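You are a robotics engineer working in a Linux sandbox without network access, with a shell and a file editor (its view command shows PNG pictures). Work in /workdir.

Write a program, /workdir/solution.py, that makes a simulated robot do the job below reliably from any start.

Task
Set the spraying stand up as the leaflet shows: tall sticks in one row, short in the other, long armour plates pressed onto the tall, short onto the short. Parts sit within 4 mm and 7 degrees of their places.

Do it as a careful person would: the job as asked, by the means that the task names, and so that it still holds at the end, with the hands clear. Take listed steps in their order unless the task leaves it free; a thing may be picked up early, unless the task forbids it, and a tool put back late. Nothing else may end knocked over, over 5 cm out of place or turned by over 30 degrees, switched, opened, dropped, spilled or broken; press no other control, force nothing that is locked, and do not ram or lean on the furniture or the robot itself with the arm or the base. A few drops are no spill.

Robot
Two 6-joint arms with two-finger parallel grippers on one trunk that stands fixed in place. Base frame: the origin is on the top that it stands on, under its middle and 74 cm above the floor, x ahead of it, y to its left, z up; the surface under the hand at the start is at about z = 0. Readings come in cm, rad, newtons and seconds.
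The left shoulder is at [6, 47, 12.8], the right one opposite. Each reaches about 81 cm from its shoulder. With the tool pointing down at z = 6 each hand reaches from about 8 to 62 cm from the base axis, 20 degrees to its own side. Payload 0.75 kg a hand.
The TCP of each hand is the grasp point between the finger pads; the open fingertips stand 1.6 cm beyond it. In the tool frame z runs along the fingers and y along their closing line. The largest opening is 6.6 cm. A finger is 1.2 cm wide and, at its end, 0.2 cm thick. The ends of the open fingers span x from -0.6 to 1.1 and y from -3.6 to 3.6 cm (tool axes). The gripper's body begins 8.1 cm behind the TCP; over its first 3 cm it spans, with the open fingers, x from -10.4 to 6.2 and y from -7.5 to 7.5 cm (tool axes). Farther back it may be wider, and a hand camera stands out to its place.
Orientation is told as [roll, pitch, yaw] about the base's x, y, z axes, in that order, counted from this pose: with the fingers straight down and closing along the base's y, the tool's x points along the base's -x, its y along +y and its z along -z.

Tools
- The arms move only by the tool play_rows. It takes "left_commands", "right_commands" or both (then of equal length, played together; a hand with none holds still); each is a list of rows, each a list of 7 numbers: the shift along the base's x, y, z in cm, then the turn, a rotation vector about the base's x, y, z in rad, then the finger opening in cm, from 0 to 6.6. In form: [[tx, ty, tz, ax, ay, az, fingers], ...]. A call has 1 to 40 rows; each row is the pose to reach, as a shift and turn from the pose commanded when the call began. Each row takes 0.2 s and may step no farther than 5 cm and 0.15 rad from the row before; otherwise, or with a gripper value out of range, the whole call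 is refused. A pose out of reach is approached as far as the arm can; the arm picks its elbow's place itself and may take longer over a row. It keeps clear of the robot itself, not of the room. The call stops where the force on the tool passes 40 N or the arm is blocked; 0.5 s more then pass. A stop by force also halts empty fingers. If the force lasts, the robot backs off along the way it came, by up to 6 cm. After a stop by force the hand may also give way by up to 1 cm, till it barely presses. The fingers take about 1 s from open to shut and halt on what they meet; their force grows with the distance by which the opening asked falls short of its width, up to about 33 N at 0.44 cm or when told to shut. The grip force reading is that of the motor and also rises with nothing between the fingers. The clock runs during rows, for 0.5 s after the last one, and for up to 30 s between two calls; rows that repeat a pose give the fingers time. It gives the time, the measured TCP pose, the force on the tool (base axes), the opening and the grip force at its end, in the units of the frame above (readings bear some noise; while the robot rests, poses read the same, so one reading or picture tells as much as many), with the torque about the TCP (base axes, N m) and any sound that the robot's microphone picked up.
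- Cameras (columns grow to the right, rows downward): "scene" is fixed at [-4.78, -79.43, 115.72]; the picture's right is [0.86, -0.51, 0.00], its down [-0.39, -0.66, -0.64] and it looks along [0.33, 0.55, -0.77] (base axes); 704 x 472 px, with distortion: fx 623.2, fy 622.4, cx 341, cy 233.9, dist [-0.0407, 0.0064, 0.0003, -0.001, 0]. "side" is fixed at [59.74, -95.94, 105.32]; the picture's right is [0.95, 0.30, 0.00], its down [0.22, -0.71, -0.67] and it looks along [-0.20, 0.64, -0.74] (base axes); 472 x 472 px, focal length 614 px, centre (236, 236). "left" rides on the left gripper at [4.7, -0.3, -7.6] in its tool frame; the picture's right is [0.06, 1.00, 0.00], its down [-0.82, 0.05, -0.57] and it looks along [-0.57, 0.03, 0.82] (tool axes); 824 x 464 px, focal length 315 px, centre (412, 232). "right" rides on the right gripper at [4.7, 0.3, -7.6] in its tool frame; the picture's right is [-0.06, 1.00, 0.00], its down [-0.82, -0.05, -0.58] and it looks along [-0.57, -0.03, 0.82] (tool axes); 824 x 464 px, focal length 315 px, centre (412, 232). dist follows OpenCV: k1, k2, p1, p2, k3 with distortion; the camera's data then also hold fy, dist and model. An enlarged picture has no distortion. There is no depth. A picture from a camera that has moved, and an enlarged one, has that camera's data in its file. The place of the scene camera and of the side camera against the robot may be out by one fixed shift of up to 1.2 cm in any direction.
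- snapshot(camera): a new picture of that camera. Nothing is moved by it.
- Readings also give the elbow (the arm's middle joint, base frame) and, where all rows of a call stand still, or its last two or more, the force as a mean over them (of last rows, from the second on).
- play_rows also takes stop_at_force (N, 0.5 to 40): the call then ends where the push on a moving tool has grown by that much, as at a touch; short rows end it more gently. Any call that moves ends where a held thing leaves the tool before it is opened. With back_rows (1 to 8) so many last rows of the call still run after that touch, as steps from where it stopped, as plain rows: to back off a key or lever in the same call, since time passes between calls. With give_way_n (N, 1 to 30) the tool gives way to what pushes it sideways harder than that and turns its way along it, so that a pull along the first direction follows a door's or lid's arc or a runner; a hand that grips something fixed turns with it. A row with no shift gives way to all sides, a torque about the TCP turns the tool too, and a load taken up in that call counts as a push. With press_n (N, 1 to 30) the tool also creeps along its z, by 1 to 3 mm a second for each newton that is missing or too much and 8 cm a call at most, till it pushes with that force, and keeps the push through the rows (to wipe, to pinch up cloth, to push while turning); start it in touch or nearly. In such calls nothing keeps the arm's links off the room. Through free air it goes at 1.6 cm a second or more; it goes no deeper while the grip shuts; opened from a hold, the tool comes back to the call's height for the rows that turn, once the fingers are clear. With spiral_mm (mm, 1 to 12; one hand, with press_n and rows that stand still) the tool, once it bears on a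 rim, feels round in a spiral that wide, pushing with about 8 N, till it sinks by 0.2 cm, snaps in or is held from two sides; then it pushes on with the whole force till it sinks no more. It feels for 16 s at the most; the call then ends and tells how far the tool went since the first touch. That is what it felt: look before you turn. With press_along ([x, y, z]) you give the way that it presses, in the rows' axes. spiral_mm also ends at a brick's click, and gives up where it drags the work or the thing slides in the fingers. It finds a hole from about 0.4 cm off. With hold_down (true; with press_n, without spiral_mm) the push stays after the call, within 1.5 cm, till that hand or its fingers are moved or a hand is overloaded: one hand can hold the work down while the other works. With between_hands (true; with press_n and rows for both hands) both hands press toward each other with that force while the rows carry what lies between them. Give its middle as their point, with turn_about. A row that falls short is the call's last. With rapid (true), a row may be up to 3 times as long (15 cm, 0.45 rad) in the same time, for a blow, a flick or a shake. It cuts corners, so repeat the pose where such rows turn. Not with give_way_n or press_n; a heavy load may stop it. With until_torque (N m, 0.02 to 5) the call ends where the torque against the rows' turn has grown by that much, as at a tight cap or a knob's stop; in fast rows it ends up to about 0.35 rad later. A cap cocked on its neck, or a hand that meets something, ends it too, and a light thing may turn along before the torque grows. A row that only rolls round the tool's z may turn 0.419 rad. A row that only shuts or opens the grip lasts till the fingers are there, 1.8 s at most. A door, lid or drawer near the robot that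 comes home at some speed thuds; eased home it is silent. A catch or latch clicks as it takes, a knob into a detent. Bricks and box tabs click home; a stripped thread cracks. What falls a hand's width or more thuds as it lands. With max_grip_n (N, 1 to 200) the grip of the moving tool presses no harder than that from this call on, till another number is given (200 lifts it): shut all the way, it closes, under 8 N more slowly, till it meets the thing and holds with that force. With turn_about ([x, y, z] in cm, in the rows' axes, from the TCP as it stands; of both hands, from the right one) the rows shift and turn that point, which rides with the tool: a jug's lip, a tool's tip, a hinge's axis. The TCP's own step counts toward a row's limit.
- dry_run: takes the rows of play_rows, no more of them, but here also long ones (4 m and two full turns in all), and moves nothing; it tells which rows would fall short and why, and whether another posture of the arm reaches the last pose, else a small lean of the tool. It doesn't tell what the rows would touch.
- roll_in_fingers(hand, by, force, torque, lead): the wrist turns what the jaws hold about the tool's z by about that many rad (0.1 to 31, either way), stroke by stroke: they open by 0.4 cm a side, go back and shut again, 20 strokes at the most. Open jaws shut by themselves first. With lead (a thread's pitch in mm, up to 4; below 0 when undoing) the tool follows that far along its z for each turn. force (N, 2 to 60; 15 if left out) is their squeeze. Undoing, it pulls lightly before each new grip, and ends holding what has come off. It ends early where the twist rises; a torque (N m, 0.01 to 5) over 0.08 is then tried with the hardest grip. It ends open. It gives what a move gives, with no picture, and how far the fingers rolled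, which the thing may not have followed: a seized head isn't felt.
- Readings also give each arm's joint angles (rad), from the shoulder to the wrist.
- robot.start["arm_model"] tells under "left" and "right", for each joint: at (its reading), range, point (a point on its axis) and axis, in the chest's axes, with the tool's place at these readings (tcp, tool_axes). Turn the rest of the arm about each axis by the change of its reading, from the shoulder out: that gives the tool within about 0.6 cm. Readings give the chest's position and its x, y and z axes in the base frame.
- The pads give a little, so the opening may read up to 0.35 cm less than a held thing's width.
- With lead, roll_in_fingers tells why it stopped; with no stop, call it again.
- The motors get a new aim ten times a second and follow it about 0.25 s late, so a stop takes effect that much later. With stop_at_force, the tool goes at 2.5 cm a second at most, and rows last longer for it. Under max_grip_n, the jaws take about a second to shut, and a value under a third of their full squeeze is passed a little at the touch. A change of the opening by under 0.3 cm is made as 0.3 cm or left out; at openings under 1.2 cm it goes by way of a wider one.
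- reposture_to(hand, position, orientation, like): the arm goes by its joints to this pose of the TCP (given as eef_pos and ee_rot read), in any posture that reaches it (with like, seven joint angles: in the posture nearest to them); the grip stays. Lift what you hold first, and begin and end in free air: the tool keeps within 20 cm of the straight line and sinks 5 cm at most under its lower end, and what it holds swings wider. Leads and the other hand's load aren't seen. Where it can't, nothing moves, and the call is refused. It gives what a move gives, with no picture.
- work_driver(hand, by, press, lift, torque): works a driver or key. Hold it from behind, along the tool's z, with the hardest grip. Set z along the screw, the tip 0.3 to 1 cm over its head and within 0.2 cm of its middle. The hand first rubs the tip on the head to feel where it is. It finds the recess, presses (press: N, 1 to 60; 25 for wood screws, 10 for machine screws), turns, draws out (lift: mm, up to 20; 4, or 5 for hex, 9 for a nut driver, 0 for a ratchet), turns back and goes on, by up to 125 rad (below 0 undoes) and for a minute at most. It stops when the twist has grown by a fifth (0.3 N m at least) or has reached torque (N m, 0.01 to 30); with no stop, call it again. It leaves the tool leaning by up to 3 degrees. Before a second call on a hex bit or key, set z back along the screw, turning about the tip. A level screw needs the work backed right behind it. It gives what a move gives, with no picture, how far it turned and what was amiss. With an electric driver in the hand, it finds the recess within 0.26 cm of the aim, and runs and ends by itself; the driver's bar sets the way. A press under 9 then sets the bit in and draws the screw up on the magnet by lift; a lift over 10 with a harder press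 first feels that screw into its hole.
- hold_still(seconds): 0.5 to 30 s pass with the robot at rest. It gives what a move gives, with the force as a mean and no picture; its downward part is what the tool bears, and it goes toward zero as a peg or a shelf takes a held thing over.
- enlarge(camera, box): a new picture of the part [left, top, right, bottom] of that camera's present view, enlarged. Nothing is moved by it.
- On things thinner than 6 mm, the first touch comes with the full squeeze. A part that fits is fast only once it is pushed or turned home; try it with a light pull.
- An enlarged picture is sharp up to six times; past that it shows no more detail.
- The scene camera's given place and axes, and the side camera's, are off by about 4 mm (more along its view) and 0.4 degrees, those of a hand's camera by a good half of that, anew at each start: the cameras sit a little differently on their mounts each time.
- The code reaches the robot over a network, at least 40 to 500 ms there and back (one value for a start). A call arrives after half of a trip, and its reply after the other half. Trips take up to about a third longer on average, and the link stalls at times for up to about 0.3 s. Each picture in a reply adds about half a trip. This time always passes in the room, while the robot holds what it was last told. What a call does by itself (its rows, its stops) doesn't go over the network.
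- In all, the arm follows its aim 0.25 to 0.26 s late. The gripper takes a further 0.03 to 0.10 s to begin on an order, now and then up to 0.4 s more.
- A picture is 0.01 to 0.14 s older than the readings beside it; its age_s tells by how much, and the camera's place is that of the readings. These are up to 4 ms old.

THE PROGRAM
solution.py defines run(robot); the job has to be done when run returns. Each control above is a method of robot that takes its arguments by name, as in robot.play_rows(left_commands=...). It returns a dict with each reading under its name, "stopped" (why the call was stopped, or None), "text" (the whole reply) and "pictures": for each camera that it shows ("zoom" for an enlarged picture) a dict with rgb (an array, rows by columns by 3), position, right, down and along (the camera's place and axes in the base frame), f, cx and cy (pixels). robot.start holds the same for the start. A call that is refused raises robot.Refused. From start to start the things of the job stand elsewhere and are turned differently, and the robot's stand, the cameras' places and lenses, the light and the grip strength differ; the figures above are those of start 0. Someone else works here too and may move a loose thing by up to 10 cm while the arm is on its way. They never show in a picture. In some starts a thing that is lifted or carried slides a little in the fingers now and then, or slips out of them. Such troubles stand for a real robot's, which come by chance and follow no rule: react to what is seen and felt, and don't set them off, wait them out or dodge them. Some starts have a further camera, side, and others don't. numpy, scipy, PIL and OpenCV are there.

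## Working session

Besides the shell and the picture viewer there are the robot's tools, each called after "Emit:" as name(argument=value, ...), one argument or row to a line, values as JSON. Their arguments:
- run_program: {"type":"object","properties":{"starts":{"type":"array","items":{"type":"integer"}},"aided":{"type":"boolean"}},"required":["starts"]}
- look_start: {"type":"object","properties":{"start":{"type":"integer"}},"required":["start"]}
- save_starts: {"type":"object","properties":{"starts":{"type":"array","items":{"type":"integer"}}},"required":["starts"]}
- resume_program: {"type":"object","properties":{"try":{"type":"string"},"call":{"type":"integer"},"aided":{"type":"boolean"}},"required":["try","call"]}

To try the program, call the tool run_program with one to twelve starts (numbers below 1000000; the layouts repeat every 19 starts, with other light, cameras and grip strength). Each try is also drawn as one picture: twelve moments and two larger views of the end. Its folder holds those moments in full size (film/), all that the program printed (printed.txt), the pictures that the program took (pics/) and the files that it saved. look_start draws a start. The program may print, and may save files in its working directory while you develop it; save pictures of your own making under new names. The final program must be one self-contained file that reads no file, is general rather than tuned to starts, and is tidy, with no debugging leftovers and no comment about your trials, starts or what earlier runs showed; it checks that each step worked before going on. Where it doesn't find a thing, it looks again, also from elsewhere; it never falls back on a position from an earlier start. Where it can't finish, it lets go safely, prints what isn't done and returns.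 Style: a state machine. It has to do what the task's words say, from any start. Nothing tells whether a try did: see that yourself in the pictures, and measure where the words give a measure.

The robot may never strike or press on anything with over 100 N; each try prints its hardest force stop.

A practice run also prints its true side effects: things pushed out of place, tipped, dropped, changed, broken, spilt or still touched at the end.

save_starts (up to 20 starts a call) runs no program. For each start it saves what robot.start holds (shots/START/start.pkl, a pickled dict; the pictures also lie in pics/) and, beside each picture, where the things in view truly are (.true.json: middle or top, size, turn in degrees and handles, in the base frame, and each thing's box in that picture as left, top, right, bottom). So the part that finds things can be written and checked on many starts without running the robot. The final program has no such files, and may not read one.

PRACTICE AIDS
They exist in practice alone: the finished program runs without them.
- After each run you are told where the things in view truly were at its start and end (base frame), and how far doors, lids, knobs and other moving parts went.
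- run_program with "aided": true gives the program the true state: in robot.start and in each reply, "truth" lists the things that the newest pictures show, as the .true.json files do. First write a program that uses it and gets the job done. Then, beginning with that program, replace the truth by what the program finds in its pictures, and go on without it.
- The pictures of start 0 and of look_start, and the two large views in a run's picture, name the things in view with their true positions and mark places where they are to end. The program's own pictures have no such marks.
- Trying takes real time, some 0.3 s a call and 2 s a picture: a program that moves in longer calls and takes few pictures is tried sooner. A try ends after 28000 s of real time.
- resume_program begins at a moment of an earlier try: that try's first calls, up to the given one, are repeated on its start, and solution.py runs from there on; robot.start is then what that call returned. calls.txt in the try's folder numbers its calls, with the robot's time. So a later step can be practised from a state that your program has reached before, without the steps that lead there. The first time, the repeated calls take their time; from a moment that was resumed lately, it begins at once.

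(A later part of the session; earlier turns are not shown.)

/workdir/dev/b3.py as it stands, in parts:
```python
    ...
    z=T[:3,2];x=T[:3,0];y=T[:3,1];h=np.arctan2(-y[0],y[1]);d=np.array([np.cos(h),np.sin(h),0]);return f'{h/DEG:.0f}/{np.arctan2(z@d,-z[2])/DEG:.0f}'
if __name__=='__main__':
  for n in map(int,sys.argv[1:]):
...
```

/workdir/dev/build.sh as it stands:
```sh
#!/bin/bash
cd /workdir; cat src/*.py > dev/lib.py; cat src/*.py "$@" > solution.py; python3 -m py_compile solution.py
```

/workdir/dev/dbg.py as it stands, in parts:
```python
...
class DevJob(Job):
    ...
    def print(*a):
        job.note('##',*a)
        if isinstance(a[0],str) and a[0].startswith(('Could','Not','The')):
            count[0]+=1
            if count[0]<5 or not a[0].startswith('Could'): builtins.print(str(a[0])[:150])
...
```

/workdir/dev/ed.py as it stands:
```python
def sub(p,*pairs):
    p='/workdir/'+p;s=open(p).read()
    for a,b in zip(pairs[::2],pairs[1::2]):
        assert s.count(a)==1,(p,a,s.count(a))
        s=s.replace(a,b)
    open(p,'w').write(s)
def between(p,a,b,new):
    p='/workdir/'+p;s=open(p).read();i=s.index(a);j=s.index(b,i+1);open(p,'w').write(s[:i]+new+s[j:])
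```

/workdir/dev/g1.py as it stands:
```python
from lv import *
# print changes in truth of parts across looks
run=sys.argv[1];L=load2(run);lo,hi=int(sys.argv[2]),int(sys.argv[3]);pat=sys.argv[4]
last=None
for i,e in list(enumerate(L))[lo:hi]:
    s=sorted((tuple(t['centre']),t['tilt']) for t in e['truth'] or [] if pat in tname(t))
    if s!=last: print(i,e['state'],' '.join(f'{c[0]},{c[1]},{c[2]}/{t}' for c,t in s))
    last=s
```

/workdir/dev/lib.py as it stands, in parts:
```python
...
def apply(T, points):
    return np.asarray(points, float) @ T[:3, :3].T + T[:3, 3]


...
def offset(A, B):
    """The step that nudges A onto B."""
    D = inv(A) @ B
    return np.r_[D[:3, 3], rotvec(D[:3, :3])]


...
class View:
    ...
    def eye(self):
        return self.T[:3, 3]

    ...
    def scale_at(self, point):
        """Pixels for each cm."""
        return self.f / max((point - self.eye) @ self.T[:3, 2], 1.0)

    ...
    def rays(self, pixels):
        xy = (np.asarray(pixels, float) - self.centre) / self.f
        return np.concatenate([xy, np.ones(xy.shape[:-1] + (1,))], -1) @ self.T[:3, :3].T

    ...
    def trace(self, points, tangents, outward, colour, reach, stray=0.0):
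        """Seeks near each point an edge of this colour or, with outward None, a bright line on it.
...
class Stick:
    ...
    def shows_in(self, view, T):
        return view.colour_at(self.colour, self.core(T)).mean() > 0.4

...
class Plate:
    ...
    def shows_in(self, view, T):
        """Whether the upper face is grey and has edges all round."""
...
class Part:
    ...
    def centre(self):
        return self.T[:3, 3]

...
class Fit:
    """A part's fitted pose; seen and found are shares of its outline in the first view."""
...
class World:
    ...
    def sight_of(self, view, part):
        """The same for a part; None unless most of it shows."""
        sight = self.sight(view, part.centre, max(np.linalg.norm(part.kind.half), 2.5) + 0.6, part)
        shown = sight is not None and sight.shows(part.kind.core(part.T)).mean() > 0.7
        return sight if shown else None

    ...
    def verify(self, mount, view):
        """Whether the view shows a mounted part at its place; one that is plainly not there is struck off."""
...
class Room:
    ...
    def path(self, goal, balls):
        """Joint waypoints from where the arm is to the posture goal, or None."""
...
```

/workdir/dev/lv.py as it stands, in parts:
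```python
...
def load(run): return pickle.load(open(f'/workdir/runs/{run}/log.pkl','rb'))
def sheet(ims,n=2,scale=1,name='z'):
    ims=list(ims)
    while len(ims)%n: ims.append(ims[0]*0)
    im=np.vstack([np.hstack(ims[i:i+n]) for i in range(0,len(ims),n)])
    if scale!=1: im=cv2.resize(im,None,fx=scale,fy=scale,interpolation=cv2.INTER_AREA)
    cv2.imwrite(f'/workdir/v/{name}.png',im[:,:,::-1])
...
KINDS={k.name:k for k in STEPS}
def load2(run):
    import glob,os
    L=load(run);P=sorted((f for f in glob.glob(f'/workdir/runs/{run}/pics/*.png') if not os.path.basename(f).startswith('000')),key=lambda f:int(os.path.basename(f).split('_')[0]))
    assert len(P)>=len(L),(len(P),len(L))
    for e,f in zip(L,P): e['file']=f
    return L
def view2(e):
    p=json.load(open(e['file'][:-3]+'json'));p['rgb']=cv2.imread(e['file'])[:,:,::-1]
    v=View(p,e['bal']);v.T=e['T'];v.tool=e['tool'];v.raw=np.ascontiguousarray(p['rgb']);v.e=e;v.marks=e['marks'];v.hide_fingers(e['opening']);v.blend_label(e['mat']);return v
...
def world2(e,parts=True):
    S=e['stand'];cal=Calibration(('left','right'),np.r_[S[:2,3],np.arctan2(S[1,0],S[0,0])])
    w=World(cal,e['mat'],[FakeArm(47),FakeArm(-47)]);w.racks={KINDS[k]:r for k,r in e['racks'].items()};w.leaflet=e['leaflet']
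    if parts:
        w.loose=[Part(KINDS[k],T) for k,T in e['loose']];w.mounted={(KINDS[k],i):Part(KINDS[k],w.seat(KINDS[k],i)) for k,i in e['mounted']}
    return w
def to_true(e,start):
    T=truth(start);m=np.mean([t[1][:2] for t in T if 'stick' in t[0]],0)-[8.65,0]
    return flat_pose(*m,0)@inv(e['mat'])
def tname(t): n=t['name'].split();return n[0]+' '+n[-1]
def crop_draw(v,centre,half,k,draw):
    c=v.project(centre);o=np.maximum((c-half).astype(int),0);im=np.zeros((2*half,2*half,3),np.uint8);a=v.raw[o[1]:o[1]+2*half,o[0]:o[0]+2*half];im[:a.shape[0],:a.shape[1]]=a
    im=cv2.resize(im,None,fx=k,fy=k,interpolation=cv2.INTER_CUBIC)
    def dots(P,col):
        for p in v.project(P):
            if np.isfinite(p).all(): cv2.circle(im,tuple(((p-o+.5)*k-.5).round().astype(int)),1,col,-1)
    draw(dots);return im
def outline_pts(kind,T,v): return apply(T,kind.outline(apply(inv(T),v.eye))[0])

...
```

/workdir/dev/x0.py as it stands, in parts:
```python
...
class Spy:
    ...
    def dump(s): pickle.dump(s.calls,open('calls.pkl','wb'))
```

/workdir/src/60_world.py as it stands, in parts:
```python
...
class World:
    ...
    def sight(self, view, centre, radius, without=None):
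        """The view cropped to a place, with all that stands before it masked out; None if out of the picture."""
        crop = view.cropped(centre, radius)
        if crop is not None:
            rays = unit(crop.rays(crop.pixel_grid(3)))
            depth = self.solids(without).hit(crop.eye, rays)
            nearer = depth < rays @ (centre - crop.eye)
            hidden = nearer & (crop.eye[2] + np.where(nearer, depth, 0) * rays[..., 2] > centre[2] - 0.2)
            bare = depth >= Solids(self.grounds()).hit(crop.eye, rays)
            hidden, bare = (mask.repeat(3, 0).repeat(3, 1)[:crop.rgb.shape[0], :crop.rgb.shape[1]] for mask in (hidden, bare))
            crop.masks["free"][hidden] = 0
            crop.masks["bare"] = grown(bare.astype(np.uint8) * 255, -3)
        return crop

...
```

```bash
cd /workdir/dev; python3 g1.py 018_start21 50 80 "tall stick";python3 g1.py 018_start21 56 80 "long plate"; sed -n '40,66p' ../runs/018_start21/trace.txt | cut -c1-150 | grep -v "RELEASE>CHECK"; cat > g2.py <<'E'
from lv import *
L=load2(sys.argv[1]);sheet([cv2.putText(cv2.imread(L[int(i)]['file'])[:,:,::-1].copy(),f"{i} {L[int(i)]['state']}",(5,25),0,0.9,(255,0,255),2) for i in sys.argv[2:]],3,0.55)
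E
python3 g2.py 018_start21 63 64 65 69 72 74
```

```text
50 APPROACH 44.2,-13.0,6.5/0 44.2,-7.6,6.5/0 44.2,-2.2,6.5/0 44.2,3.1,6.5/0
55 CHECK 28.4,3.5,1.4/90 44.1,-2.3,6.5/0 44.1,3.1,6.5/0 44.2,-7.7,6.5/0
58 CARRY 28.4,3.4,1.4/90 44.1,-2.3,6.5/0 44.1,3.1,6.5/0 44.2,-7.7,6.5/0
61 CHECK 28.4,3.4,1.4/90 44.1,-7.7,6.5/0 44.1,-2.3,6.5/0 44.1,3.1,6.5/0
56 APPROACH 31.5,5.9,1.5/0 42.5,36.8,0.7/0 44.1,-2.3,11.2/0 44.1,3.1,11.2/0
58 CARRY 31.5,5.8,4.2/1 42.5,36.8,0.7/0 44.1,-2.3,11.2/0 44.1,3.1,11.2/0
59 ALIGN 42.5,36.8,0.7/0 44.1,-2.3,11.2/0 44.1,3.1,11.2/0 44.4,-7.7,14.8/1
60 ALIGN 42.5,36.8,0.7/0 44.1,-7.7,12.4/1 44.1,-2.3,11.2/0 44.1,3.1,11.2/0
61 CHECK 42.5,36.8,0.7/0 44.1,-7.7,11.2/0 44.1,-2.3,11.2/0 44.1,3.1,11.2/0
63 APPROACH 44.1,-7.7,11.2/0 44.1,-2.3,11.2/0 44.1,3.1,11.2/0 50.5,40.1,0.7/0
66 CARRY 44.1,-7.7,11.2/0 44.1,-2.3,11.2/0 44.1,3.1,11.2/0 50.7,40.1,3.7/0
67 ALIGN 27.7,-2.3,4.8/1 44.1,-7.7,11.2/0 44.1,-2.3,11.2/0 44.1,3.1,11.2/0
68 CHECK 27.5,-2.5,1.5/0 44.1,-7.7,11.2/0 44.1,-2.3,11.2/0 44.1,3.1,11.2/0
71 CARRY 27.7,-2.4,4.5/0 44.1,-7.7,11.2/0 44.1,-2.3,11.2/0 44.1,3.1,11.2/0
72 ALIGN 44.1,-7.7,11.2/0 44.1,-2.3,11.2/0 44.1,3.1,11.2/0 44.5,-12.9,14.7/1
73 ALIGN 44.1,-7.7,11.2/0 44.1,-2.3,11.2/0 44.1,3.1,11.2/0 44.2,-13.0,12.4/1
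74 PRESS 43.7,-13.2,10.3/2 44.1,-7.7,11.2/0 44.1,-2.3,11.2/0 44.1,3.1,11.2/0
75 CARRY 43.8,-13.0,13.8/2 44.1,-7.7,11.2/0 44.1,-2.3,11.2/0 44.1,3.1,11.2/0
76 ALIGN 44.1,-7.7,11.2/0 44.1,-2.3,11.2/0 44.1,3.1,11.2/0 44.2,-13.0,14.3/1
77 ALIGN 44.1,-7.7,11.2/0 44.1,-2.3,11.2/0 44.1,3.1,11.2/0 44.2,-13.1,12.5/0
78 PRESS 44.0,-13.4,10.4/1 44.1,-7.7,11.2/0 44.1,-2.3,11.2/0 44.1,3.1,11.2/0
79 CARRY 44.1,-13.3,13.9/0 44.1,-7.7,11.2/0 44.1,-2.3,11.2/0 44.1,3.1,11.2/0
CHECK>CHOOSE call 170-171 look 50 t None cpu 0.7 [ 0.01 -0.03 -0.08  0.02  0.08  0.07]True
CHOOSE>APPROACH call 171-171 look 50 t None cpu 0.2 right long plate [21.16  9.35  1.44] up[-0.  0.  1.] w1.8 -> 2 cost 3.1 z[ 0.09  0.37 -0.92]
APPROACH>GRIP call 171-175 look 51 t None cpu 2.1 
GRIP>CARRY call 175-181 look 52 t 328.8 cpu 1.4 
CARRY>ALIGN call 181-183 look 53 t 332.9 cpu 0.1  hold [-0.    0.03  1.47] found 0.99 seen 1.00 miss [0.51 4.05]
ALIGN>PRESS call 183-189 look 55 t None cpu 0.4  hold [0.01 0.03 1.44] found 0.99 seen 1.00 miss [0.02 1.53]
PRESS>RELEASE call 189-196 look 55 t 348.5 cpu 0.0  hold [0.01 0.03 1.44] found 0.99 seen 1.00 miss [ 0.36 -0.1 ]
CHECK>CHOOSE call 198-199 look 56 t None cpu 0.6 [ 0.    0.    0.    0.    0.   -0.22]True
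CHOOSE>APPROACH call 199-199 look 56 t None cpu 0.2 right long plate [31.49  5.75  1.42] up[ 0.   -0.01  1.  ] w1.8 -> 1 cost 3.5 z[ 0.01  0.13 -0.99]
APPROACH>GRIP call 199-201 look 57 t None cpu 1.2 
GRIP>CARRY call 201-206 look 58 t 367.0 cpu 0.3 
CARRY>ALIGN call 206-208 look 59 t 370.7 cpu 0.1  hold [0.17 0.01 1.23] found 0.97 seen 1.00 miss [0.18 3.82]
ALIGN>PRESS call 208-214 look 61 t None cpu 0.8  hold [0.18 0.01 1.23] found 0.91 seen 1.00 miss [0.03 1.32]
PRESS>RELEASE call 214-227 look 61 t 394.6 cpu 0.1  hold [0.18 0.01 1.23] found 0.91 seen 1.00 miss [0.05 0.06]
CHECK>CHOOSE call 229-230 look 62 t None cpu 1.1 [-0.01  0.01  0.02  0.18  0.63 -0.3 ]True
CHOOSE>APPROACH call 230-230 look 62 t None cpu 1.1 left long plate [42.58 36.71  0.96] up[-0.02 -0.39  0.92] w1.8 -> [27.5  -2.5   1.45] cost 5.9 z[ 
APPROACH>CHOOSE call 230-233 look 63 t None cpu 1.2 
CHOOSE>APPROACH call 233-233 look 63 t None cpu 1.0 left long plate [42.63 36.86  0.64] up[0. 0. 1.] w4.4 -> [27.5  -2.5   1.45] cost 6.3 z[ 0.  0. -1
APPROACH>CHOOSE call 233-235 look 64 t None cpu 0.4 
CHOOSE>APPROACH call 235-235 look 64 t None cpu 0.9 left long plate [50.55 40.15  0.63] up[-0.01  0.    1.  ] w1.8 -> [27.5  -2.5   1.45] cost 4.8 z[-
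APPROACH>GRIP call 235-237 look 65 t None cpu 0.3 
GRIP>CARRY call 237-242 look 66 t 429.2 cpu 0.4 
CARRY>ALIGN call 242-245 look 67 t 436.5 cpu 0.2  hold [ 0.07 -0.01  1.37] found 0.91 seen 1.00 miss [0.18 3.26]
ALIGN>SET_DOWN call 245-246 look 68 t None cpu 0.3  hold [0.12 0.   1.26] found 0.99 seen 1.00 miss [0.25 3.28]
```

View /workdir/v/z.png

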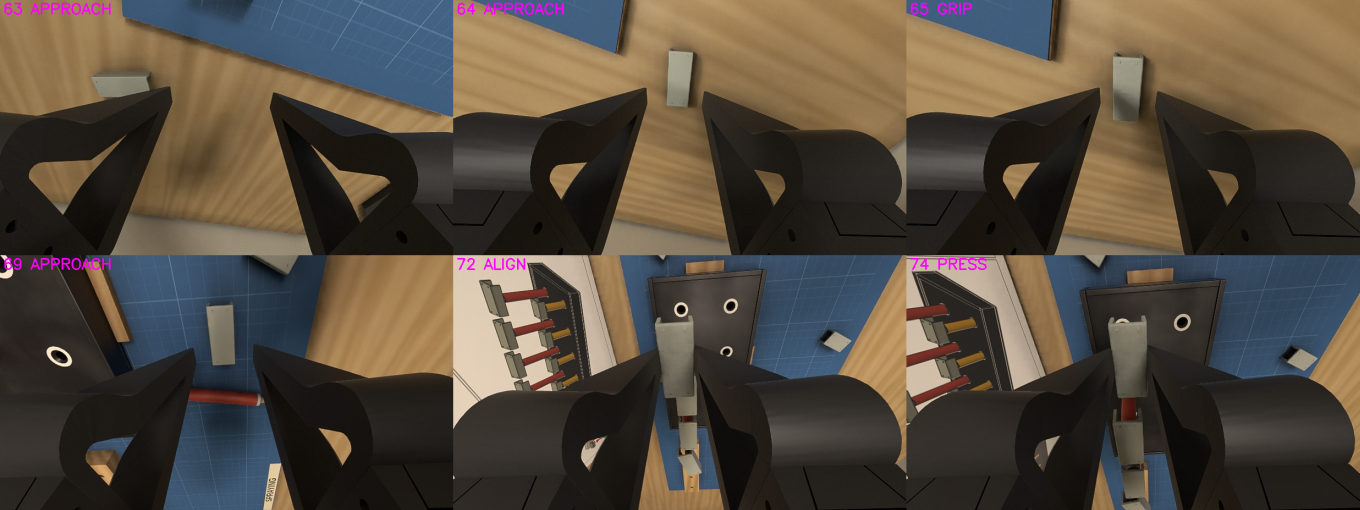

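```bash
cd /workdir/dev; cat > g3.py <<'E'
from lv import *
C=pickle.load(open(f'/workdir/runs/{sys.argv[1]}/calls.pkl','rb'));lo,hi=int(sys.argv[2]),int(sys.argv[3]);pat=sys.argv[4];last=set()
for i in range(lo,hi):
    f,k,r=C[i];h='left' if 'left_commands' in k else 'right'
    s=set((t['name'][0]+t['name'].split()[-1][0],*t['centre'],t['tilt'])+((t['yaw'],) if 'plate' in t['name'] else ()) for t in r['truth'] or [] if any(p in t['name'] for p in pat.split(',')))
    print(i,f[:4],h[0],r.get('t'),r.get(h+'_eef_pos',''),r.get(h+'_force',''),r.get(h+'_opening',''),r.get('heard',''),r['stopped'] or '',sorted(s-last) if i>lo else '');last=s
E
python3 g3.py 018_start21 183 200 stick,plate,stand; python3 g2.py 018_start21 52 53 54 55 56 57
```

```text
183 snap r None      
184 play r 334.8 [43.56, -2.27, 13.98] [12.2, 12.3, 1.5] 1.72   [('lp', 43.8, -2.3, 13.0, 1, 90.0)]
185 play r 336.1 [43.75, -2.34, 13.68] [-2.0, -0.6, -3.2] 1.72   [('lp', 43.9, -2.4, 12.7, 1, 90.0)]
186 play r 337.4 [43.94, -2.25, 13.67] [10.5, 10.0, 2.0] 1.72   [('lp', 44.2, -2.3, 12.7, 0, 89.0)]
187 play r 338.7 [43.95, -2.24, 13.65] [9.6, 9.2, 2.7] 1.72   [('lp', 44.2, -2.2, 12.7, 0, 90.0)]
188 snap r None      [('lp', 44.2, -2.3, 12.7, 0, 90.0)]
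189 play r 340.4 [43.95, -2.25, 13.33] [8.9, 9.3, 1.6] 1.72   [('lp', 44.2, -2.3, 12.3, 0, 90.0)]
190 play r 341.8 [43.93, -2.31, 12.68] [9.9, 9.3, 1.3] 1.72   [('lp', 44.2, -2.3, 11.7, 0, 89.0)]
191 play r 343.1 [43.98, -2.42, 12.2] [9.1, 9.3, 0.9] 1.72   [('lp', 44.2, -2.7, 11.4, 2, 91.0), ('lp', 44.3, 2.7, 11.2, 3, 112.0), ('ss', 44.0, -38.9, 4.6, 0), ('ts', 44.0, -13.1, 6.5, 3), ('ts', 44.2, -7.7, 6.6, 1), ('ts', 44.2, -2.4, 6.5, 3), ('ts', 44.2, 3.0, 6.5, 3)]
192 play r 344.4 [43.92, -2.44, 12.12] [8.3, 9.7, 6.5] 1.72   [('lp', 44.1, -2.7, 11.3, 2, 91.0), ('lp', 44.1, 3.2, 11.2, 1, 107.0), ('ss', 44.0, -39.0, 4.6, 0), ('ts', 43.7, -12.8, 10.1, 7), ('ts', 44.1, -7.7, 6.5, 0), ('ts', 44.1, -2.5, 6.5, 2), ('ts', 44.1, 3.1, 6.5, 1)]
193 play r 345.7 [43.85, -2.57, 12.09] [1.7, 2.7, 7.6] 1.72   [('lp', 31.5, 5.9, 1.5, 0, -92.0), ('lp', 44.1, -2.8, 11.3, 2, 91.0), ('lp', 44.2, 3.2, 11.2, 0, 106.0), ('ts', 28.4, 3.4, 1.4, 90), ('ts', 44.1, -2.5, 6.5, 4), ('ts', 44.2, -7.6, 6.5, 0), ('ts', 44.2, 3.2, 6.5, 0)]
194 play r 347.0 [43.91, -2.57, 11.98] [-5.7, -5.0, 6.2] 1.72 snap  [('lp', 44.1, -2.8, 11.2, 2, 91.0), ('lp', 44.1, 3.2, 11.2, 0, 106.0), ('ts', 28.4, 3.5, 1.4, 90), ('ts', 44.1, 3.2, 6.5, 0)]
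195 play r 348.5 [43.86, -2.61, 12.0] [-0.8, 1.3, -2.7] 1.72   [('lp', 44.1, -2.8, 11.2, 2, 90.0), ('ts', 44.2, -7.7, 6.5, 0)]
196 play r 350.0 [43.74, -2.68, 12.01] [1.5, 1.1, -1.9] 3.3   [('lp', 44.1, -2.3, 11.2, 0, 90.0), ('lp', 44.1, 3.1, 11.2, 0, 106.0), ('ts', 44.1, -2.3, 6.5, 0), ('ts', 44.1, 3.1, 6.5, 0)]
197 play r 352.3 [43.88, -4.52, 16.81] [-0.1, -0.1, -4.3] 3.3   []
198 snap r None      []
199 play r 356.3 [30.91, 5.6, 7.91] [-3.3, -7.1, -0.8] 3.3   []
```

View /workdir/v/z.png

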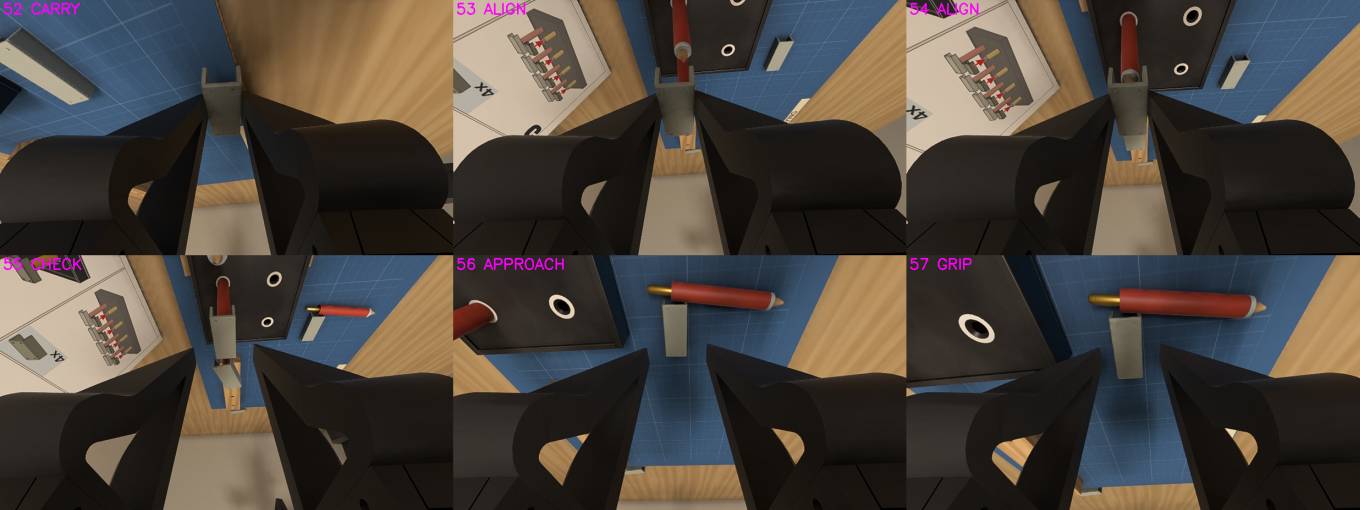

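```bash
cd /workdir/dev; cat > g4.py <<'E'
from lv import *
import re,glob
rows=[]
for d in sorted(sum((glob.glob(f'/workdir/runs/{p}_start*') for p in sys.argv[1].split(',')),[])):
    C=pickle.load(open(d+'/calls.pkl','rb'))
    for l in open(d+'/trace.txt'):
        m=re.match(r'PRESS>RELEASE call (\d+)-(\d+)',l)
        if not m: continue
        a,b=int(m[1]),int(m[2]);h='left' if 'left_commands' in C[a][1] else 'right'
        T0=C[a-1][2]['truth'];tcp=np.array(C[a][2][h+'_eef_pos'])
        pl=[t for t in T0 if 'plate' in t['name']]
        if not pl: continue
        p0=min(pl,key=lambda t:np.linalg.norm(t['centre']-tcp));st=[t for t in T0 if 'stick' in t['name'] and t['centre'][2] in(6.5,5.0)]
        own=[t for t in st if np.linalg.norm(np.subtract(t['centre'],p0['centre'])[:2])<1];oth=[t for t in st if t not in own]
        if not own: continue
        hole=np.array(own[0]['centre']);seat=11.2 if hole[2]>6 else 8.2;seq=[];prev=T0
        for i in range(a,b+1):
            T=C[i][2]['truth'];f=lambda t0,TT:min([t for t in TT if t['name']==t0['name']],key=lambda t:np.linalg.norm(np.subtract(t['centre'],t0['centre'])))
            p=f(p0,T);o=f(own[0],T);dy=max([abs((f(t,T)['yaw']-f(t,prev)['yaw']+180)%360-180) for t in oth] or [0]);prev=T
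            seq.append((p['centre'][2]-seat,*np.subtract(p['centre'],hole)[:2],o['tilt'],p['tilt'],dy,C[i][2].get('heard')=='snap'))
        rows.append((d[-11:],a,h[0],p0['name'][0],len(oth),np.array(seq)))
pickle.dump(rows,open('/workdir/v/g4.pkl','wb'))
print(len(rows),np.percentile([r[5][:,5].sum() for r in rows],[10,25,50,75,90,95,100]))
for r in sorted(rows,key=lambda r:-r[5][:,5].sum())[:int(sys.argv[2])]+sorted(rows,key=lambda r:r[5][:,5].sum())[:int(sys.argv[3])]:
    print(*r[:5],' | '.join(f'{z:.1f} {x:.1f},{y:.1f} t{t:.0f}'+(f' J{j:.0f}' if j else '')+'*'*int(s) for z,x,y,t,pt,j,s in r[5][1:]))
E
python3 g4.py 018 14 6
```

```text
90 [  0.   0.   0.   0.   0.   1. 351.]
018_start26 488 r s 7 0.7 -0.1,-0.1 t0 | 0.2 -0.1,-0.1 t0 J176 | 0.1 -0.1,-0.2 t1 J175 | 0.1 -0.1,-0.2 t2 | 0.1 -0.1,-0.3 t2 | 0.1 -0.1,-0.2 t1 | 0.0 0.0,-0.2 t0 | 0.0 0.0,-0.1 t0 | 0.0 0.0,-0.1 t0 | -0.1 -0.1,-0.2 t1* | 0.0 -0.1,-0.2 t2 | 0.0 0.0,-0.1 t0
018_start21 189 r l 3 0.5 0.0,-0.1 t0 | 0.2 0.0,-0.5 t3 J71 | 0.1 -0.1,-0.5 t2 J74 | 0.1 -0.1,-0.6 t4 J178 | 0.0 -0.1,-0.6 t4* | 0.0 -0.1,-0.6 t4 | 0.0 -0.1,-0.1 t0
018_start29 432 l s 7 0.7 0.0,0.1 t0 | 0.3 -0.2,-0.1 t3 J73 | 0.2 -0.2,0.0 t3 J1 | 0.1 0.0,0.1 t1 | 0.1 0.0,0.2 t1 | 0.0 0.0,0.2 t1 | 0.0 0.0,0.1 t1 | 0.0 0.0,0.1 t1 | 0.0 -0.1,0.0 t2 | 0.0 0.0,0.2 t1* | 0.0 0.0,0.2 t1 | 0.0 0.1,0.1 t0
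018_start29 462 r s 7 1.1 0.0,0.0 t0 | 0.7 0.1,0.1 t0 | 0.1 0.1,0.0 t1 J20 | 0.1 0.0,0.0 t1 J3 | 0.1 0.0,0.0 t1 | 0.1 0.0,0.0 t1 | 0.0 0.0,-0.1 t1 | 0.0 0.0,-0.1 t0 | -0.1 0.0,0.0 t1* | 0.0 0.1,0.0 t1 | 0.0 0.0,0.0 t0
018_start22 185 l l 3 0.3 -0.4,0.2 t2 | 0.2 -0.4,0.4 t3 | 0.1 -0.3,0.4 t3 | 0.1 -0.3,0.4 t3 | 0.0 -0.3,0.3 t2 | 0.0 -0.3,0.4 t3 | 0.0 -0.2,0.4 t2 | 0.0 -0.3,0.3 t3* | 0.0 -0.3,0.3 t2 J1 | 0.0 -0.1,0.1 t0
018_start22 214 r l 3 0.5 0.1,-0.1 t0 | 0.2 0.0,-0.1 t0 J1 | 0.1 0.1,-0.1 t1 | 0.1 0.2,-0.1 t1 | 0.1 0.2,-0.1 t1 | 0.0 0.2,-0.1 t1 | 0.0 0.1,-0.2 t1 | 0.0 0.1,-0.2 t1* | 0.2 0.1,-0.1 t1 | 0.0 0.0,-0.1 t0
018_start35 449 l s 7 0.2 -0.1,0.2 t3 | 0.2 -0.3,0.4 t5 | 0.2 -0.4,0.4 t6 | 0.1 -0.4,0.4 t6 | 0.0 -0.2,0.3 t4 | 0.0 -0.1,0.1 t1* | 0.0 -0.1,0.1 t1 J1 | 0.0 0.0,0.0 t0
018_start21 154 l l 3 0.8 0.0,-0.1 t0 | 0.5 0.0,-0.1 t0 | 0.4 0.0,-0.1 t0 | 0.1 0.0,0.2 t1 | 0.1 0.0,0.0 t0 | 0.0 0.1,0.0 t0 | 0.0 0.0,0.0 t1 | 0.0 0.0,0.0 t1 | 0.0 0.0,0.1 t1 | 0.0 0.0,0.0 t1 | 0.0 0.0,0.0 t0 | 0.0 0.0,0.0 t0* | 0.0 0.0,0.0 t0 | 0.0 0.0,-0.1 t0
018_start21 214 r l 2 0.3 -0.1,0.0 t1 | 0.1 -0.1,-0.1 t1 | 0.1 -0.1,0.0 t0 | 0.1 -0.1,0.0 t0 | 0.1 -0.2,-0.1 t1 | 0.0 -0.2,-0.1 t1 | 0.0 -0.2,-0.1 t1 | 0.0 -0.2,-0.2 t1 | 0.0 -0.1,-0.1 t0 | 0.0 -0.2,-0.1 t1 | -0.1 -0.1,0.0 t0* | 0.0 0.0,0.0 t0 | 0.0 -0.1,0.0 t0
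018_start22 264 r l 3 0.5 -0.1,0.0 t0 | 0.2 -0.1,0.0 t1 | 0.2 -0.2,-0.1 t1 | 0.1 -0.1,-0.1 t1 | 0.1 -0.1,-0.1 t1 | 0.1 -0.2,-0.1 t1 | 0.1 -0.2,-0.1 t1 | 0.1 -0.1,-0.1 t1 | 0.0 -0.2,-0.1 t1 | 0.0 -0.1,-0.1 t1 | 0.0 -0.2,-0.1 t1 | 0.0 -0.2,-0.1 t1* | 0.0 -0.2,-0.1 t1 | 0.0 -0.1,0.0 t0
018_start22 322 l l 3 0.4 0.0,-0.2 t0 | 0.2 0.0,-0.2 t1 | 0.1 0.1,-0.2 t1 | 0.0 0.0,-0.1 t0 | 0.0 0.1,-0.1 t0* | 0.2 0.1,-0.1 t1 | 0.0 0.0,-0.1 t0
018_start22 467 r s 7 0.2 -0.1,-0.1 t2 | 0.1 -0.1,-0.1 t2 | 0.1 -0.1,-0.2 t2 | 0.1 -0.1,-0.1 t2 | 0.1 -0.1,-0.2 t2 | 0.0 -0.1,-0.2 t2 | 0.0 -0.2,-0.2 t3 | 0.0 -0.2,-0.2 t3 | 0.0 -0.2,-0.2 t3* | 0.0 -0.1,-0.1 t2 | 0.0 0.0,0.0 t0
018_start22 499 r s 7 0.4 0.0,-0.1 t0 | 0.2 0.0,-0.2 t2 | 0.1 0.0,-0.1 t1 | 0.0 0.0,-0.1 t1* | 0.0 0.1,0.0 t1 | 0.0 0.1,0.1 t0
018_start22 550 l s 7 0.1 -0.1,0.2 t1 | 0.1 -0.2,0.2 t2 | 0.1 -0.3,0.3 t3 | 0.1 -0.3,0.4 t4 | 0.1 -0.3,0.3 t3 | 0.0 -0.2,0.3 t3 | 0.0 -0.2,0.2 t2 | 0.0 -0.1,0.1 t1* | 0.0 -0.1,0.1 t1 | 0.0 -0.1,0.1 t0
018_start21 154 l l 3 0.8 0.0,-0.1 t0 | 0.5 0.0,-0.1 t0 | 0.4 0.0,-0.1 t0 | 0.1 0.0,0.2 t1 | 0.1 0.0,0.0 t0 | 0.0 0.1,0.0 t0 | 0.0 0.0,0.0 t1 | 0.0 0.0,0.0 t1 | 0.0 0.0,0.1 t1 | 0.0 0.0,0.0 t1 | 0.0 0.0,0.0 t0 | 0.0 0.0,0.0 t0* | 0.0 0.0,0.0 t0 | 0.0 0.0,-0.1 t0
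018_start21 214 r l 2 0.3 -0.1,0.0 t1 | 0.1 -0.1,-0.1 t1 | 0.1 -0.1,0.0 t0 | 0.1 -0.1,0.0 t0 | 0.1 -0.2,-0.1 t1 | 0.0 -0.2,-0.1 t1 | 0.0 -0.2,-0.1 t1 | 0.0 -0.2,-0.2 t1 | 0.0 -0.1,-0.1 t0 | 0.0 -0.2,-0.1 t1 | -0.1 -0.1,0.0 t0* | 0.0 0.0,0.0 t0 | 0.0 -0.1,0.0 t0
018_start22 264 r l 3 0.5 -0.1,0.0 t0 | 0.2 -0.1,0.0 t1 | 0.2 -0.2,-0.1 t1 | 0.1 -0.1,-0.1 t1 | 0.1 -0.1,-0.1 t1 | 0.1 -0.2,-0.1 t1 | 0.1 -0.2,-0.1 t1 | 0.1 -0.1,-0.1 t1 | 0.0 -0.2,-0.1 t1 | 0.0 -0.1,-0.1 t1 | 0.0 -0.2,-0.1 t1 | 0.0 -0.2,-0.1 t1* | 0.0 -0.2,-0.1 t1 | 0.0 -0.1,0.0 t0
018_start22 322 l l 3 0.4 0.0,-0.2 t0 | 0.2 0.0,-0.2 t1 | 0.1 0.1,-0.2 t1 | 0.0 0.0,-0.1 t0 | 0.0 0.1,-0.1 t0* | 0.2 0.1,-0.1 t1 | 0.0 0.0,-0.1 t0
018_start22 467 r s 7 0.2 -0.1,-0.1 t2 | 0.1 -0.1,-0.1 t2 | 0.1 -0.1,-0.2 t2 | 0.1 -0.1,-0.1 t2 | 0.1 -0.1,-0.2 t2 | 0.0 -0.1,-0.2 t2 | 0.0 -0.2,-0.2 t3 | 0.0 -0.2,-0.2 t3 | 0.0 -0.2,-0.2 t3* | 0.0 -0.1,-0.1 t2 | 0.0 0.0,0.0 t0
018_start22 499 r s 7 0.4 0.0,-0.1 t0 | 0.2 0.0,-0.2 t2 | 0.1 0.0,-0.1 t1 | 0.0 0.0,-0.1 t1* | 0.0 0.1,0.0 t1 | 0.0 0.1,0.1 t0
```

```bash
cd /workdir; f(){ sed 's/ cpu [0-9.]*//; s/ found / f/; s/ seen / s/; s/ t None//' | cut -c1-160; }; tail -22 runs/018_start35/trace.txt | f; grep -c TURN runs/018_*/trace.txt | tr '\n' ' '; grep -c "THUMB>" runs/018_*/trace.txt | tr '\n' ' '; grep -c "^INSPECT" runs/018_*/trace.txt | tr '\n' ' '; echo; grep -n -B8 -A8 "stiff plate" runs/018_start28/trace.txt | f
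```

```text
CHOOSE>INSPECT call 543-543 look 153 
INSPECT>CHOOSE call 543-545 look 154 
CHOOSE>INSPECT call 545-545 look 154 
INSPECT>CHOOSE call 545-547 look 155 
CHOOSE>INSPECT call 547-547 look 155 
INSPECT>CHOOSE call 547-549 look 156 
CHOOSE>INSPECT call 549-549 look 156 
INSPECT>CHOOSE call 549-551 look 157 
CHOOSE>INSPECT call 551-551 look 157 
INSPECT>CHOOSE call 551-553 look 158 
CHOOSE>INSPECT call 553-553 look 158 
INSPECT>CHOOSE call 553-555 look 159 
CHOOSE>INSPECT call 555-555 look 159 
INSPECT>CHOOSE call 555-557 look 160 
CHOOSE>INSPECT call 557-557 look 160 
INSPECT>CHOOSE call 557-559 look 161 
CHOOSE>INSPECT call 559-559 look 161 
INSPECT>CHOOSE call 559-561 look 162 
CHOOSE>INSPECT call 561-561 look 162 
INSPECT>FINISH call 561-561 look 162 
## The stand is set up.
FINISH>FINISH call 561-562 look 162 t 930.8 
runs/018_start21/trace.txt:0 runs/018_start22/trace.txt:0 runs/018_start24/trace.txt:0 runs/018_start25/trace.txt:0 runs/018_start26/trace.txt:8 runs/018_start27/trace.txt:0 runs/018_start28/trace.txt:0 runs/018_start29/trace.txt:2 runs/018_start30/trace.txt:0 runs/018_start33/trace.txt:0 runs/018_start35/trace.txt:0 runs/018_start36/trace.txt:0 runs/018_start21/trace.txt:0 runs/018_start22/trace.txt:0 runs/018_start24/trace.txt:1 runs/018_start25/trace.txt:0 runs/018_start26/trace.txt:0 runs/018_start27/trace.txt:0 runs/018_start28/trace.txt:2 runs/018_start29/trace.txt:0 runs/018_start30/trace.txt:1 runs/018_start33/trace.txt:0 runs/018_start35/trace.txt:1 runs/018_start36/trace.txt:0 runs/018_start21/trace.txt:0 runs/018_start22/trace.txt:0 runs/018_start24/trace.txt:11 runs/018_start25/trace.txt:17 runs/018_start26/trace.txt:9 runs/018_start27/trace.txt:17 runs/018_start28/trace.txt:17 runs/018_start29/trace.txt:17 runs/018_start30/trace.txt:7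 runs/018_start33/trace.txt:17 runs/018_start35/trace.txt:17 runs/018_start36/trace.txt:7 
59-APPROACH>GRIP call 215-218 look 63 
60-GRIP>CARRY call 218-225 look 64 t 443.4 
61-CARRY>ALIGN call 225-228 look 65 t 453.0  hold [0.19 0.04 1.31] f0.95 s1.00 miss [0.21 2.18]
62-ALIGN>PRESS call 228-236 look 68  hold [0.19 0.04 1.36] f0.98 s1.00 miss [0.11 1.46]
63-PRESS>RELEASE call 236-251 look 69  hold [0.2  0.04 1.36] f0.98 s1.00 miss [0.28 0.16]
64-RELEASE>CHECK call 251-253 look 69 t 491.1 
65-CHECK>CHOOSE call 253-254 look 70 [-0.08 -0.02 -0.07 -0.39  1.   -0.14]False
66-CHOOSE>THUMB call 254-254 look 70 
67:## Could not press a stiff plate home with the shut fingers: the fingers do not come over the long plate
68-THUMB>RECOVER call 254-263 look 71 t 512.2 
69-RECOVER>CHOOSE call 263-266 look 72 
70-CHOOSE>THUMB call 266-266 look 72 
71:## Could not press a stiff plate home with the shut fingers: the fingers do not come over the long plate
72-THUMB>RECOVER call 266-272 look 73 t 530.8 
73-RECOVER>CHOOSE call 272-275 look 74 
74-CHOOSE>APPROACH call 275-275 look 74 left long plate [34.79 19.32  1.43] up[ 0.01 -0.    1.  ] w1.8 -> 3 cost 6.4 z[ 0.15  0.36 -0.92]
75-APPROACH>GRIP call 275-278 look 75 
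76-GRIP>CARRY call 278-284 look 76 t 558.9 
77-CARRY>ALIGN call 284-287 look 77 t 567.5  hold [0.14 0.05 1.58] f0.96 s1.00 miss [0.24 3.02]
78-ALIGN>PRESS call 287-296 look 80  hold [0.13 0.04 1.62] f0.92 s1.00 miss [0.11 1.13]
79-PRESS>RELEASE call 296-303 look 80 t 590.7  hold [0.13 0.04 1.62] f0.92 s1.00 miss [ 0.35 -0.02]
```

```bash
cd /workdir/dev; cat > g5.py <<'E'
from lv import *
import glob,multiprocessing as mp,collections,os
def one(a):
    run,st,i,e=a;v=view2(e);w=world2(e);out=[]
    for mount,part in list(w.mounted.items()):
        if isinstance(part.kind,Stick): continue
        seat=w.seat(*mount);ts=[t for t in e['truth'] if tname(t)==part.kind.name and np.linalg.norm(t['centre']-apply(to_true(e,st),seat[:3,3]))<1]
        if not ts: continue
        true=(ts[0]['yaw']-90+90)%180-90
        s=w.sight_of(v,part)
        if s is None or s.scale_at(part.centre)<10: out.append((run,i,mount[0].name,mount[1],'unseen',0,true,0,seat));continue
        fits=[];old=w._best_fit
        def spy(*a): fits.append(old(*a));return fits[-1]
        w._best_fit=spy;ok=w.verify(mount,v);del w._best_fit;f=fits[-1] if fits else Fit(part.kind,seat,0,0)
        r='ok' if ok else 'struck' if mount not in w.mounted else 'seen' if f.seen<=.55 else 'found' if f.found<=.55 else 'shows' if not f.kind.shows_in(s,f.T) else 'far'
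        w.mounted[mount]=part
        out.append((run,i,mount[0].name,mount[1],r,s.scale_at(part.centre),true,(np.degrees(offset(seat,f.T)[5])-true+90)%180-90,f.T))
    return out
def show(rows,n=8):
    ims=[];C={}
    for run,i,k,h,r,sc,true,err,T in rows:
        C.setdefault(run,None);C[run]=C[run] or load2(run);v=view2(C[run][i]);sc=v.scale_at(T[:3,3]);hh=int(max(3.2*sc,25))
        im=cv2.resize(crop_draw(v,T[:3,3],hh,max(1,round(110/hh)),lambda d:d(outline_pts(KINDS[k],T,v)[::2],(0,255,0))),(170,170))
        cv2.putText(im,f'{run[-2:]} {i} {r} {true:.0f} {err:.1f}',(2,12),0,0.42,(255,0,255),1,cv2.LINE_AA);ims.append(im)
    sheet(ims,n)
if __name__=='__main__':
    jobs=[]
    for d in sorted(glob.glob(f'/workdir/runs/{sys.argv[1]}_start*')):
        run=os.path.basename(d);L=load2(run);jobs+=[(run,int(run.split('start')[1]),i,e) for i,e in enumerate(L) if e['state']=='INSPECT']
    with mp.Pool(2) as P: R=sum(P.map(one,jobs[::int(sys.argv[2])],4),[])
    pickle.dump(R,open('/workdir/v/g5.pkl','wb'));print(collections.Counter(r[4] for r in R))
    E=np.array([r[7] for r in R if r[4]=='ok']);print('err',np.percentile(np.abs(E),[50,90,95,99,100]))
    rng=np.random.default_rng(0);B=[r for r in R if r[4] not in('ok','unseen')];B=[B[k] for k in rng.permutation(len(B))[:24]]
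    show(B+sorted([r for r in R if r[4]=='ok'],key=lambda r:-abs(r[7]))[:8])
E
time python3 g5.py 018 1
```

```text
Counter({'unseen': 716, 'ok': 282, 'shows': 8, 'seen': 1})
err [0.48 0.97 1.12 2.47 4.18]
real	0m25.725s
user	0m48.494s
sys	0m1.204s
```

View /workdir/v/z.png

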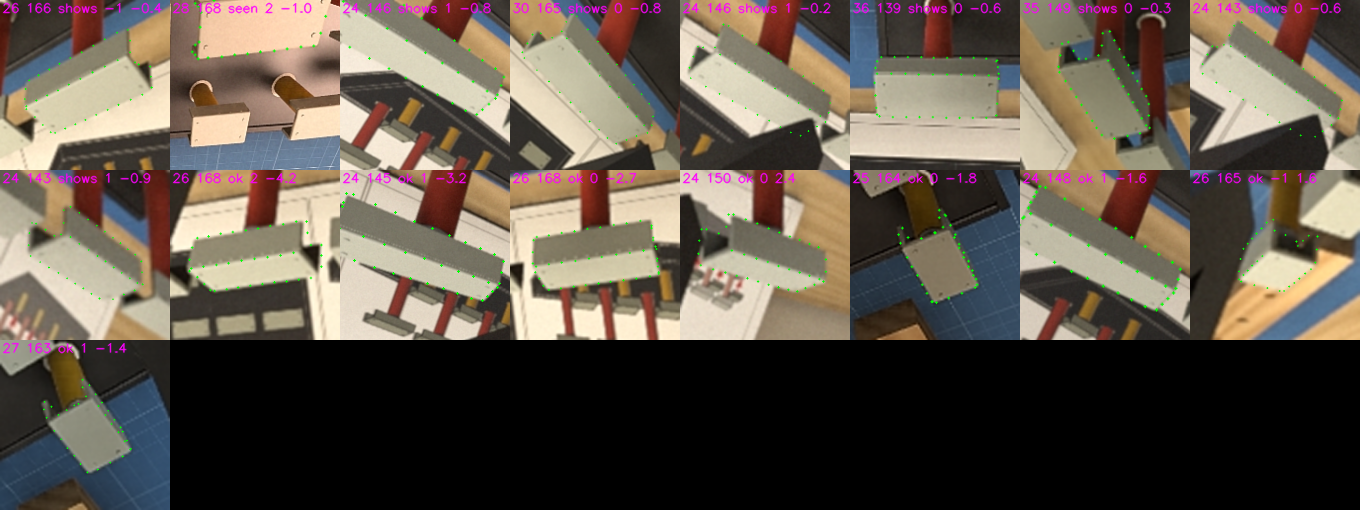

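```bash
cd /workdir/dev; cat > ed1.py <<'E'
from ed import *
sub('src/60_world.py','''            nearer = depth < rays @ (centre - crop.eye)
            hidden = nearer & (crop.eye[2] + np.where(nearer, depth, 0) * rays[..., 2] > centre[2] - 0.2)
''','''            nearer = depth < rays @ (centre - crop.eye)
            met = crop.eye + np.where(nearer, depth, 0)[..., None] * rays - centre
            hidden = nearer & (met[..., 2] > -0.2) & (np.linalg.norm(met, axis=-1) > 1.0)
''')
E
python3 ed1.py; ./build.sh; python3 g5.py 018 1; python3 - <<'E'
import pickle,collections
R=pickle.load(open('/workdir/v/g5.pkl','rb'));D=collections.defaultdict(str)
for r in R: D[r[0][-2:],r[2][0],r[3]]+={'ok':'O','unseen':'.'}.get(r[4],r[4][0])
for s in('25','35','33'): print(s,[v for k,v in D.items() if k[0]==s])
E
python3 g2.py 018_start35 146 147 148 150 152 154 156 158 160
```

```text
Counter({'ok': 717, 'unseen': 275, 'shows': 9, 'seen': 6})
err [0.47 1.1  1.4  2.07 4.6 ]
25 ['O.OOOOOOOOOOOOOO', 'OOOOOO.O.OOOOOOO', 'OOO.OOOOOOOOOOOO', 'OOOOOO....s....O', 'OOO.............', 'OOOO............', 'OOOOOO.sOOOOOOOO', 'OOOOOOOOOOOOOOOO']
35 ['OOOO....O..O...O', 'OOOO....OOOOOOOO', '.OOOOO..........', 'OO....OO........', 'OOOOOOOOOOOO.O.O', 'OOOOOOOOOOOOOOOO', 'OOOOOOOO........', 'OOOOOOOO........']
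33 ['OOOOOO...OOOO.O.', 'O..OOOO.OOOOO...', 'OO........O.O..O', 'OO........O...OO', 'OOOOOOOOOOOOOOO.', 'OOOOOOOOOOOOOOOO', 'OOOOOOOOOOOOOOOO', 'OOOOOOOO.OOOOO..']
```

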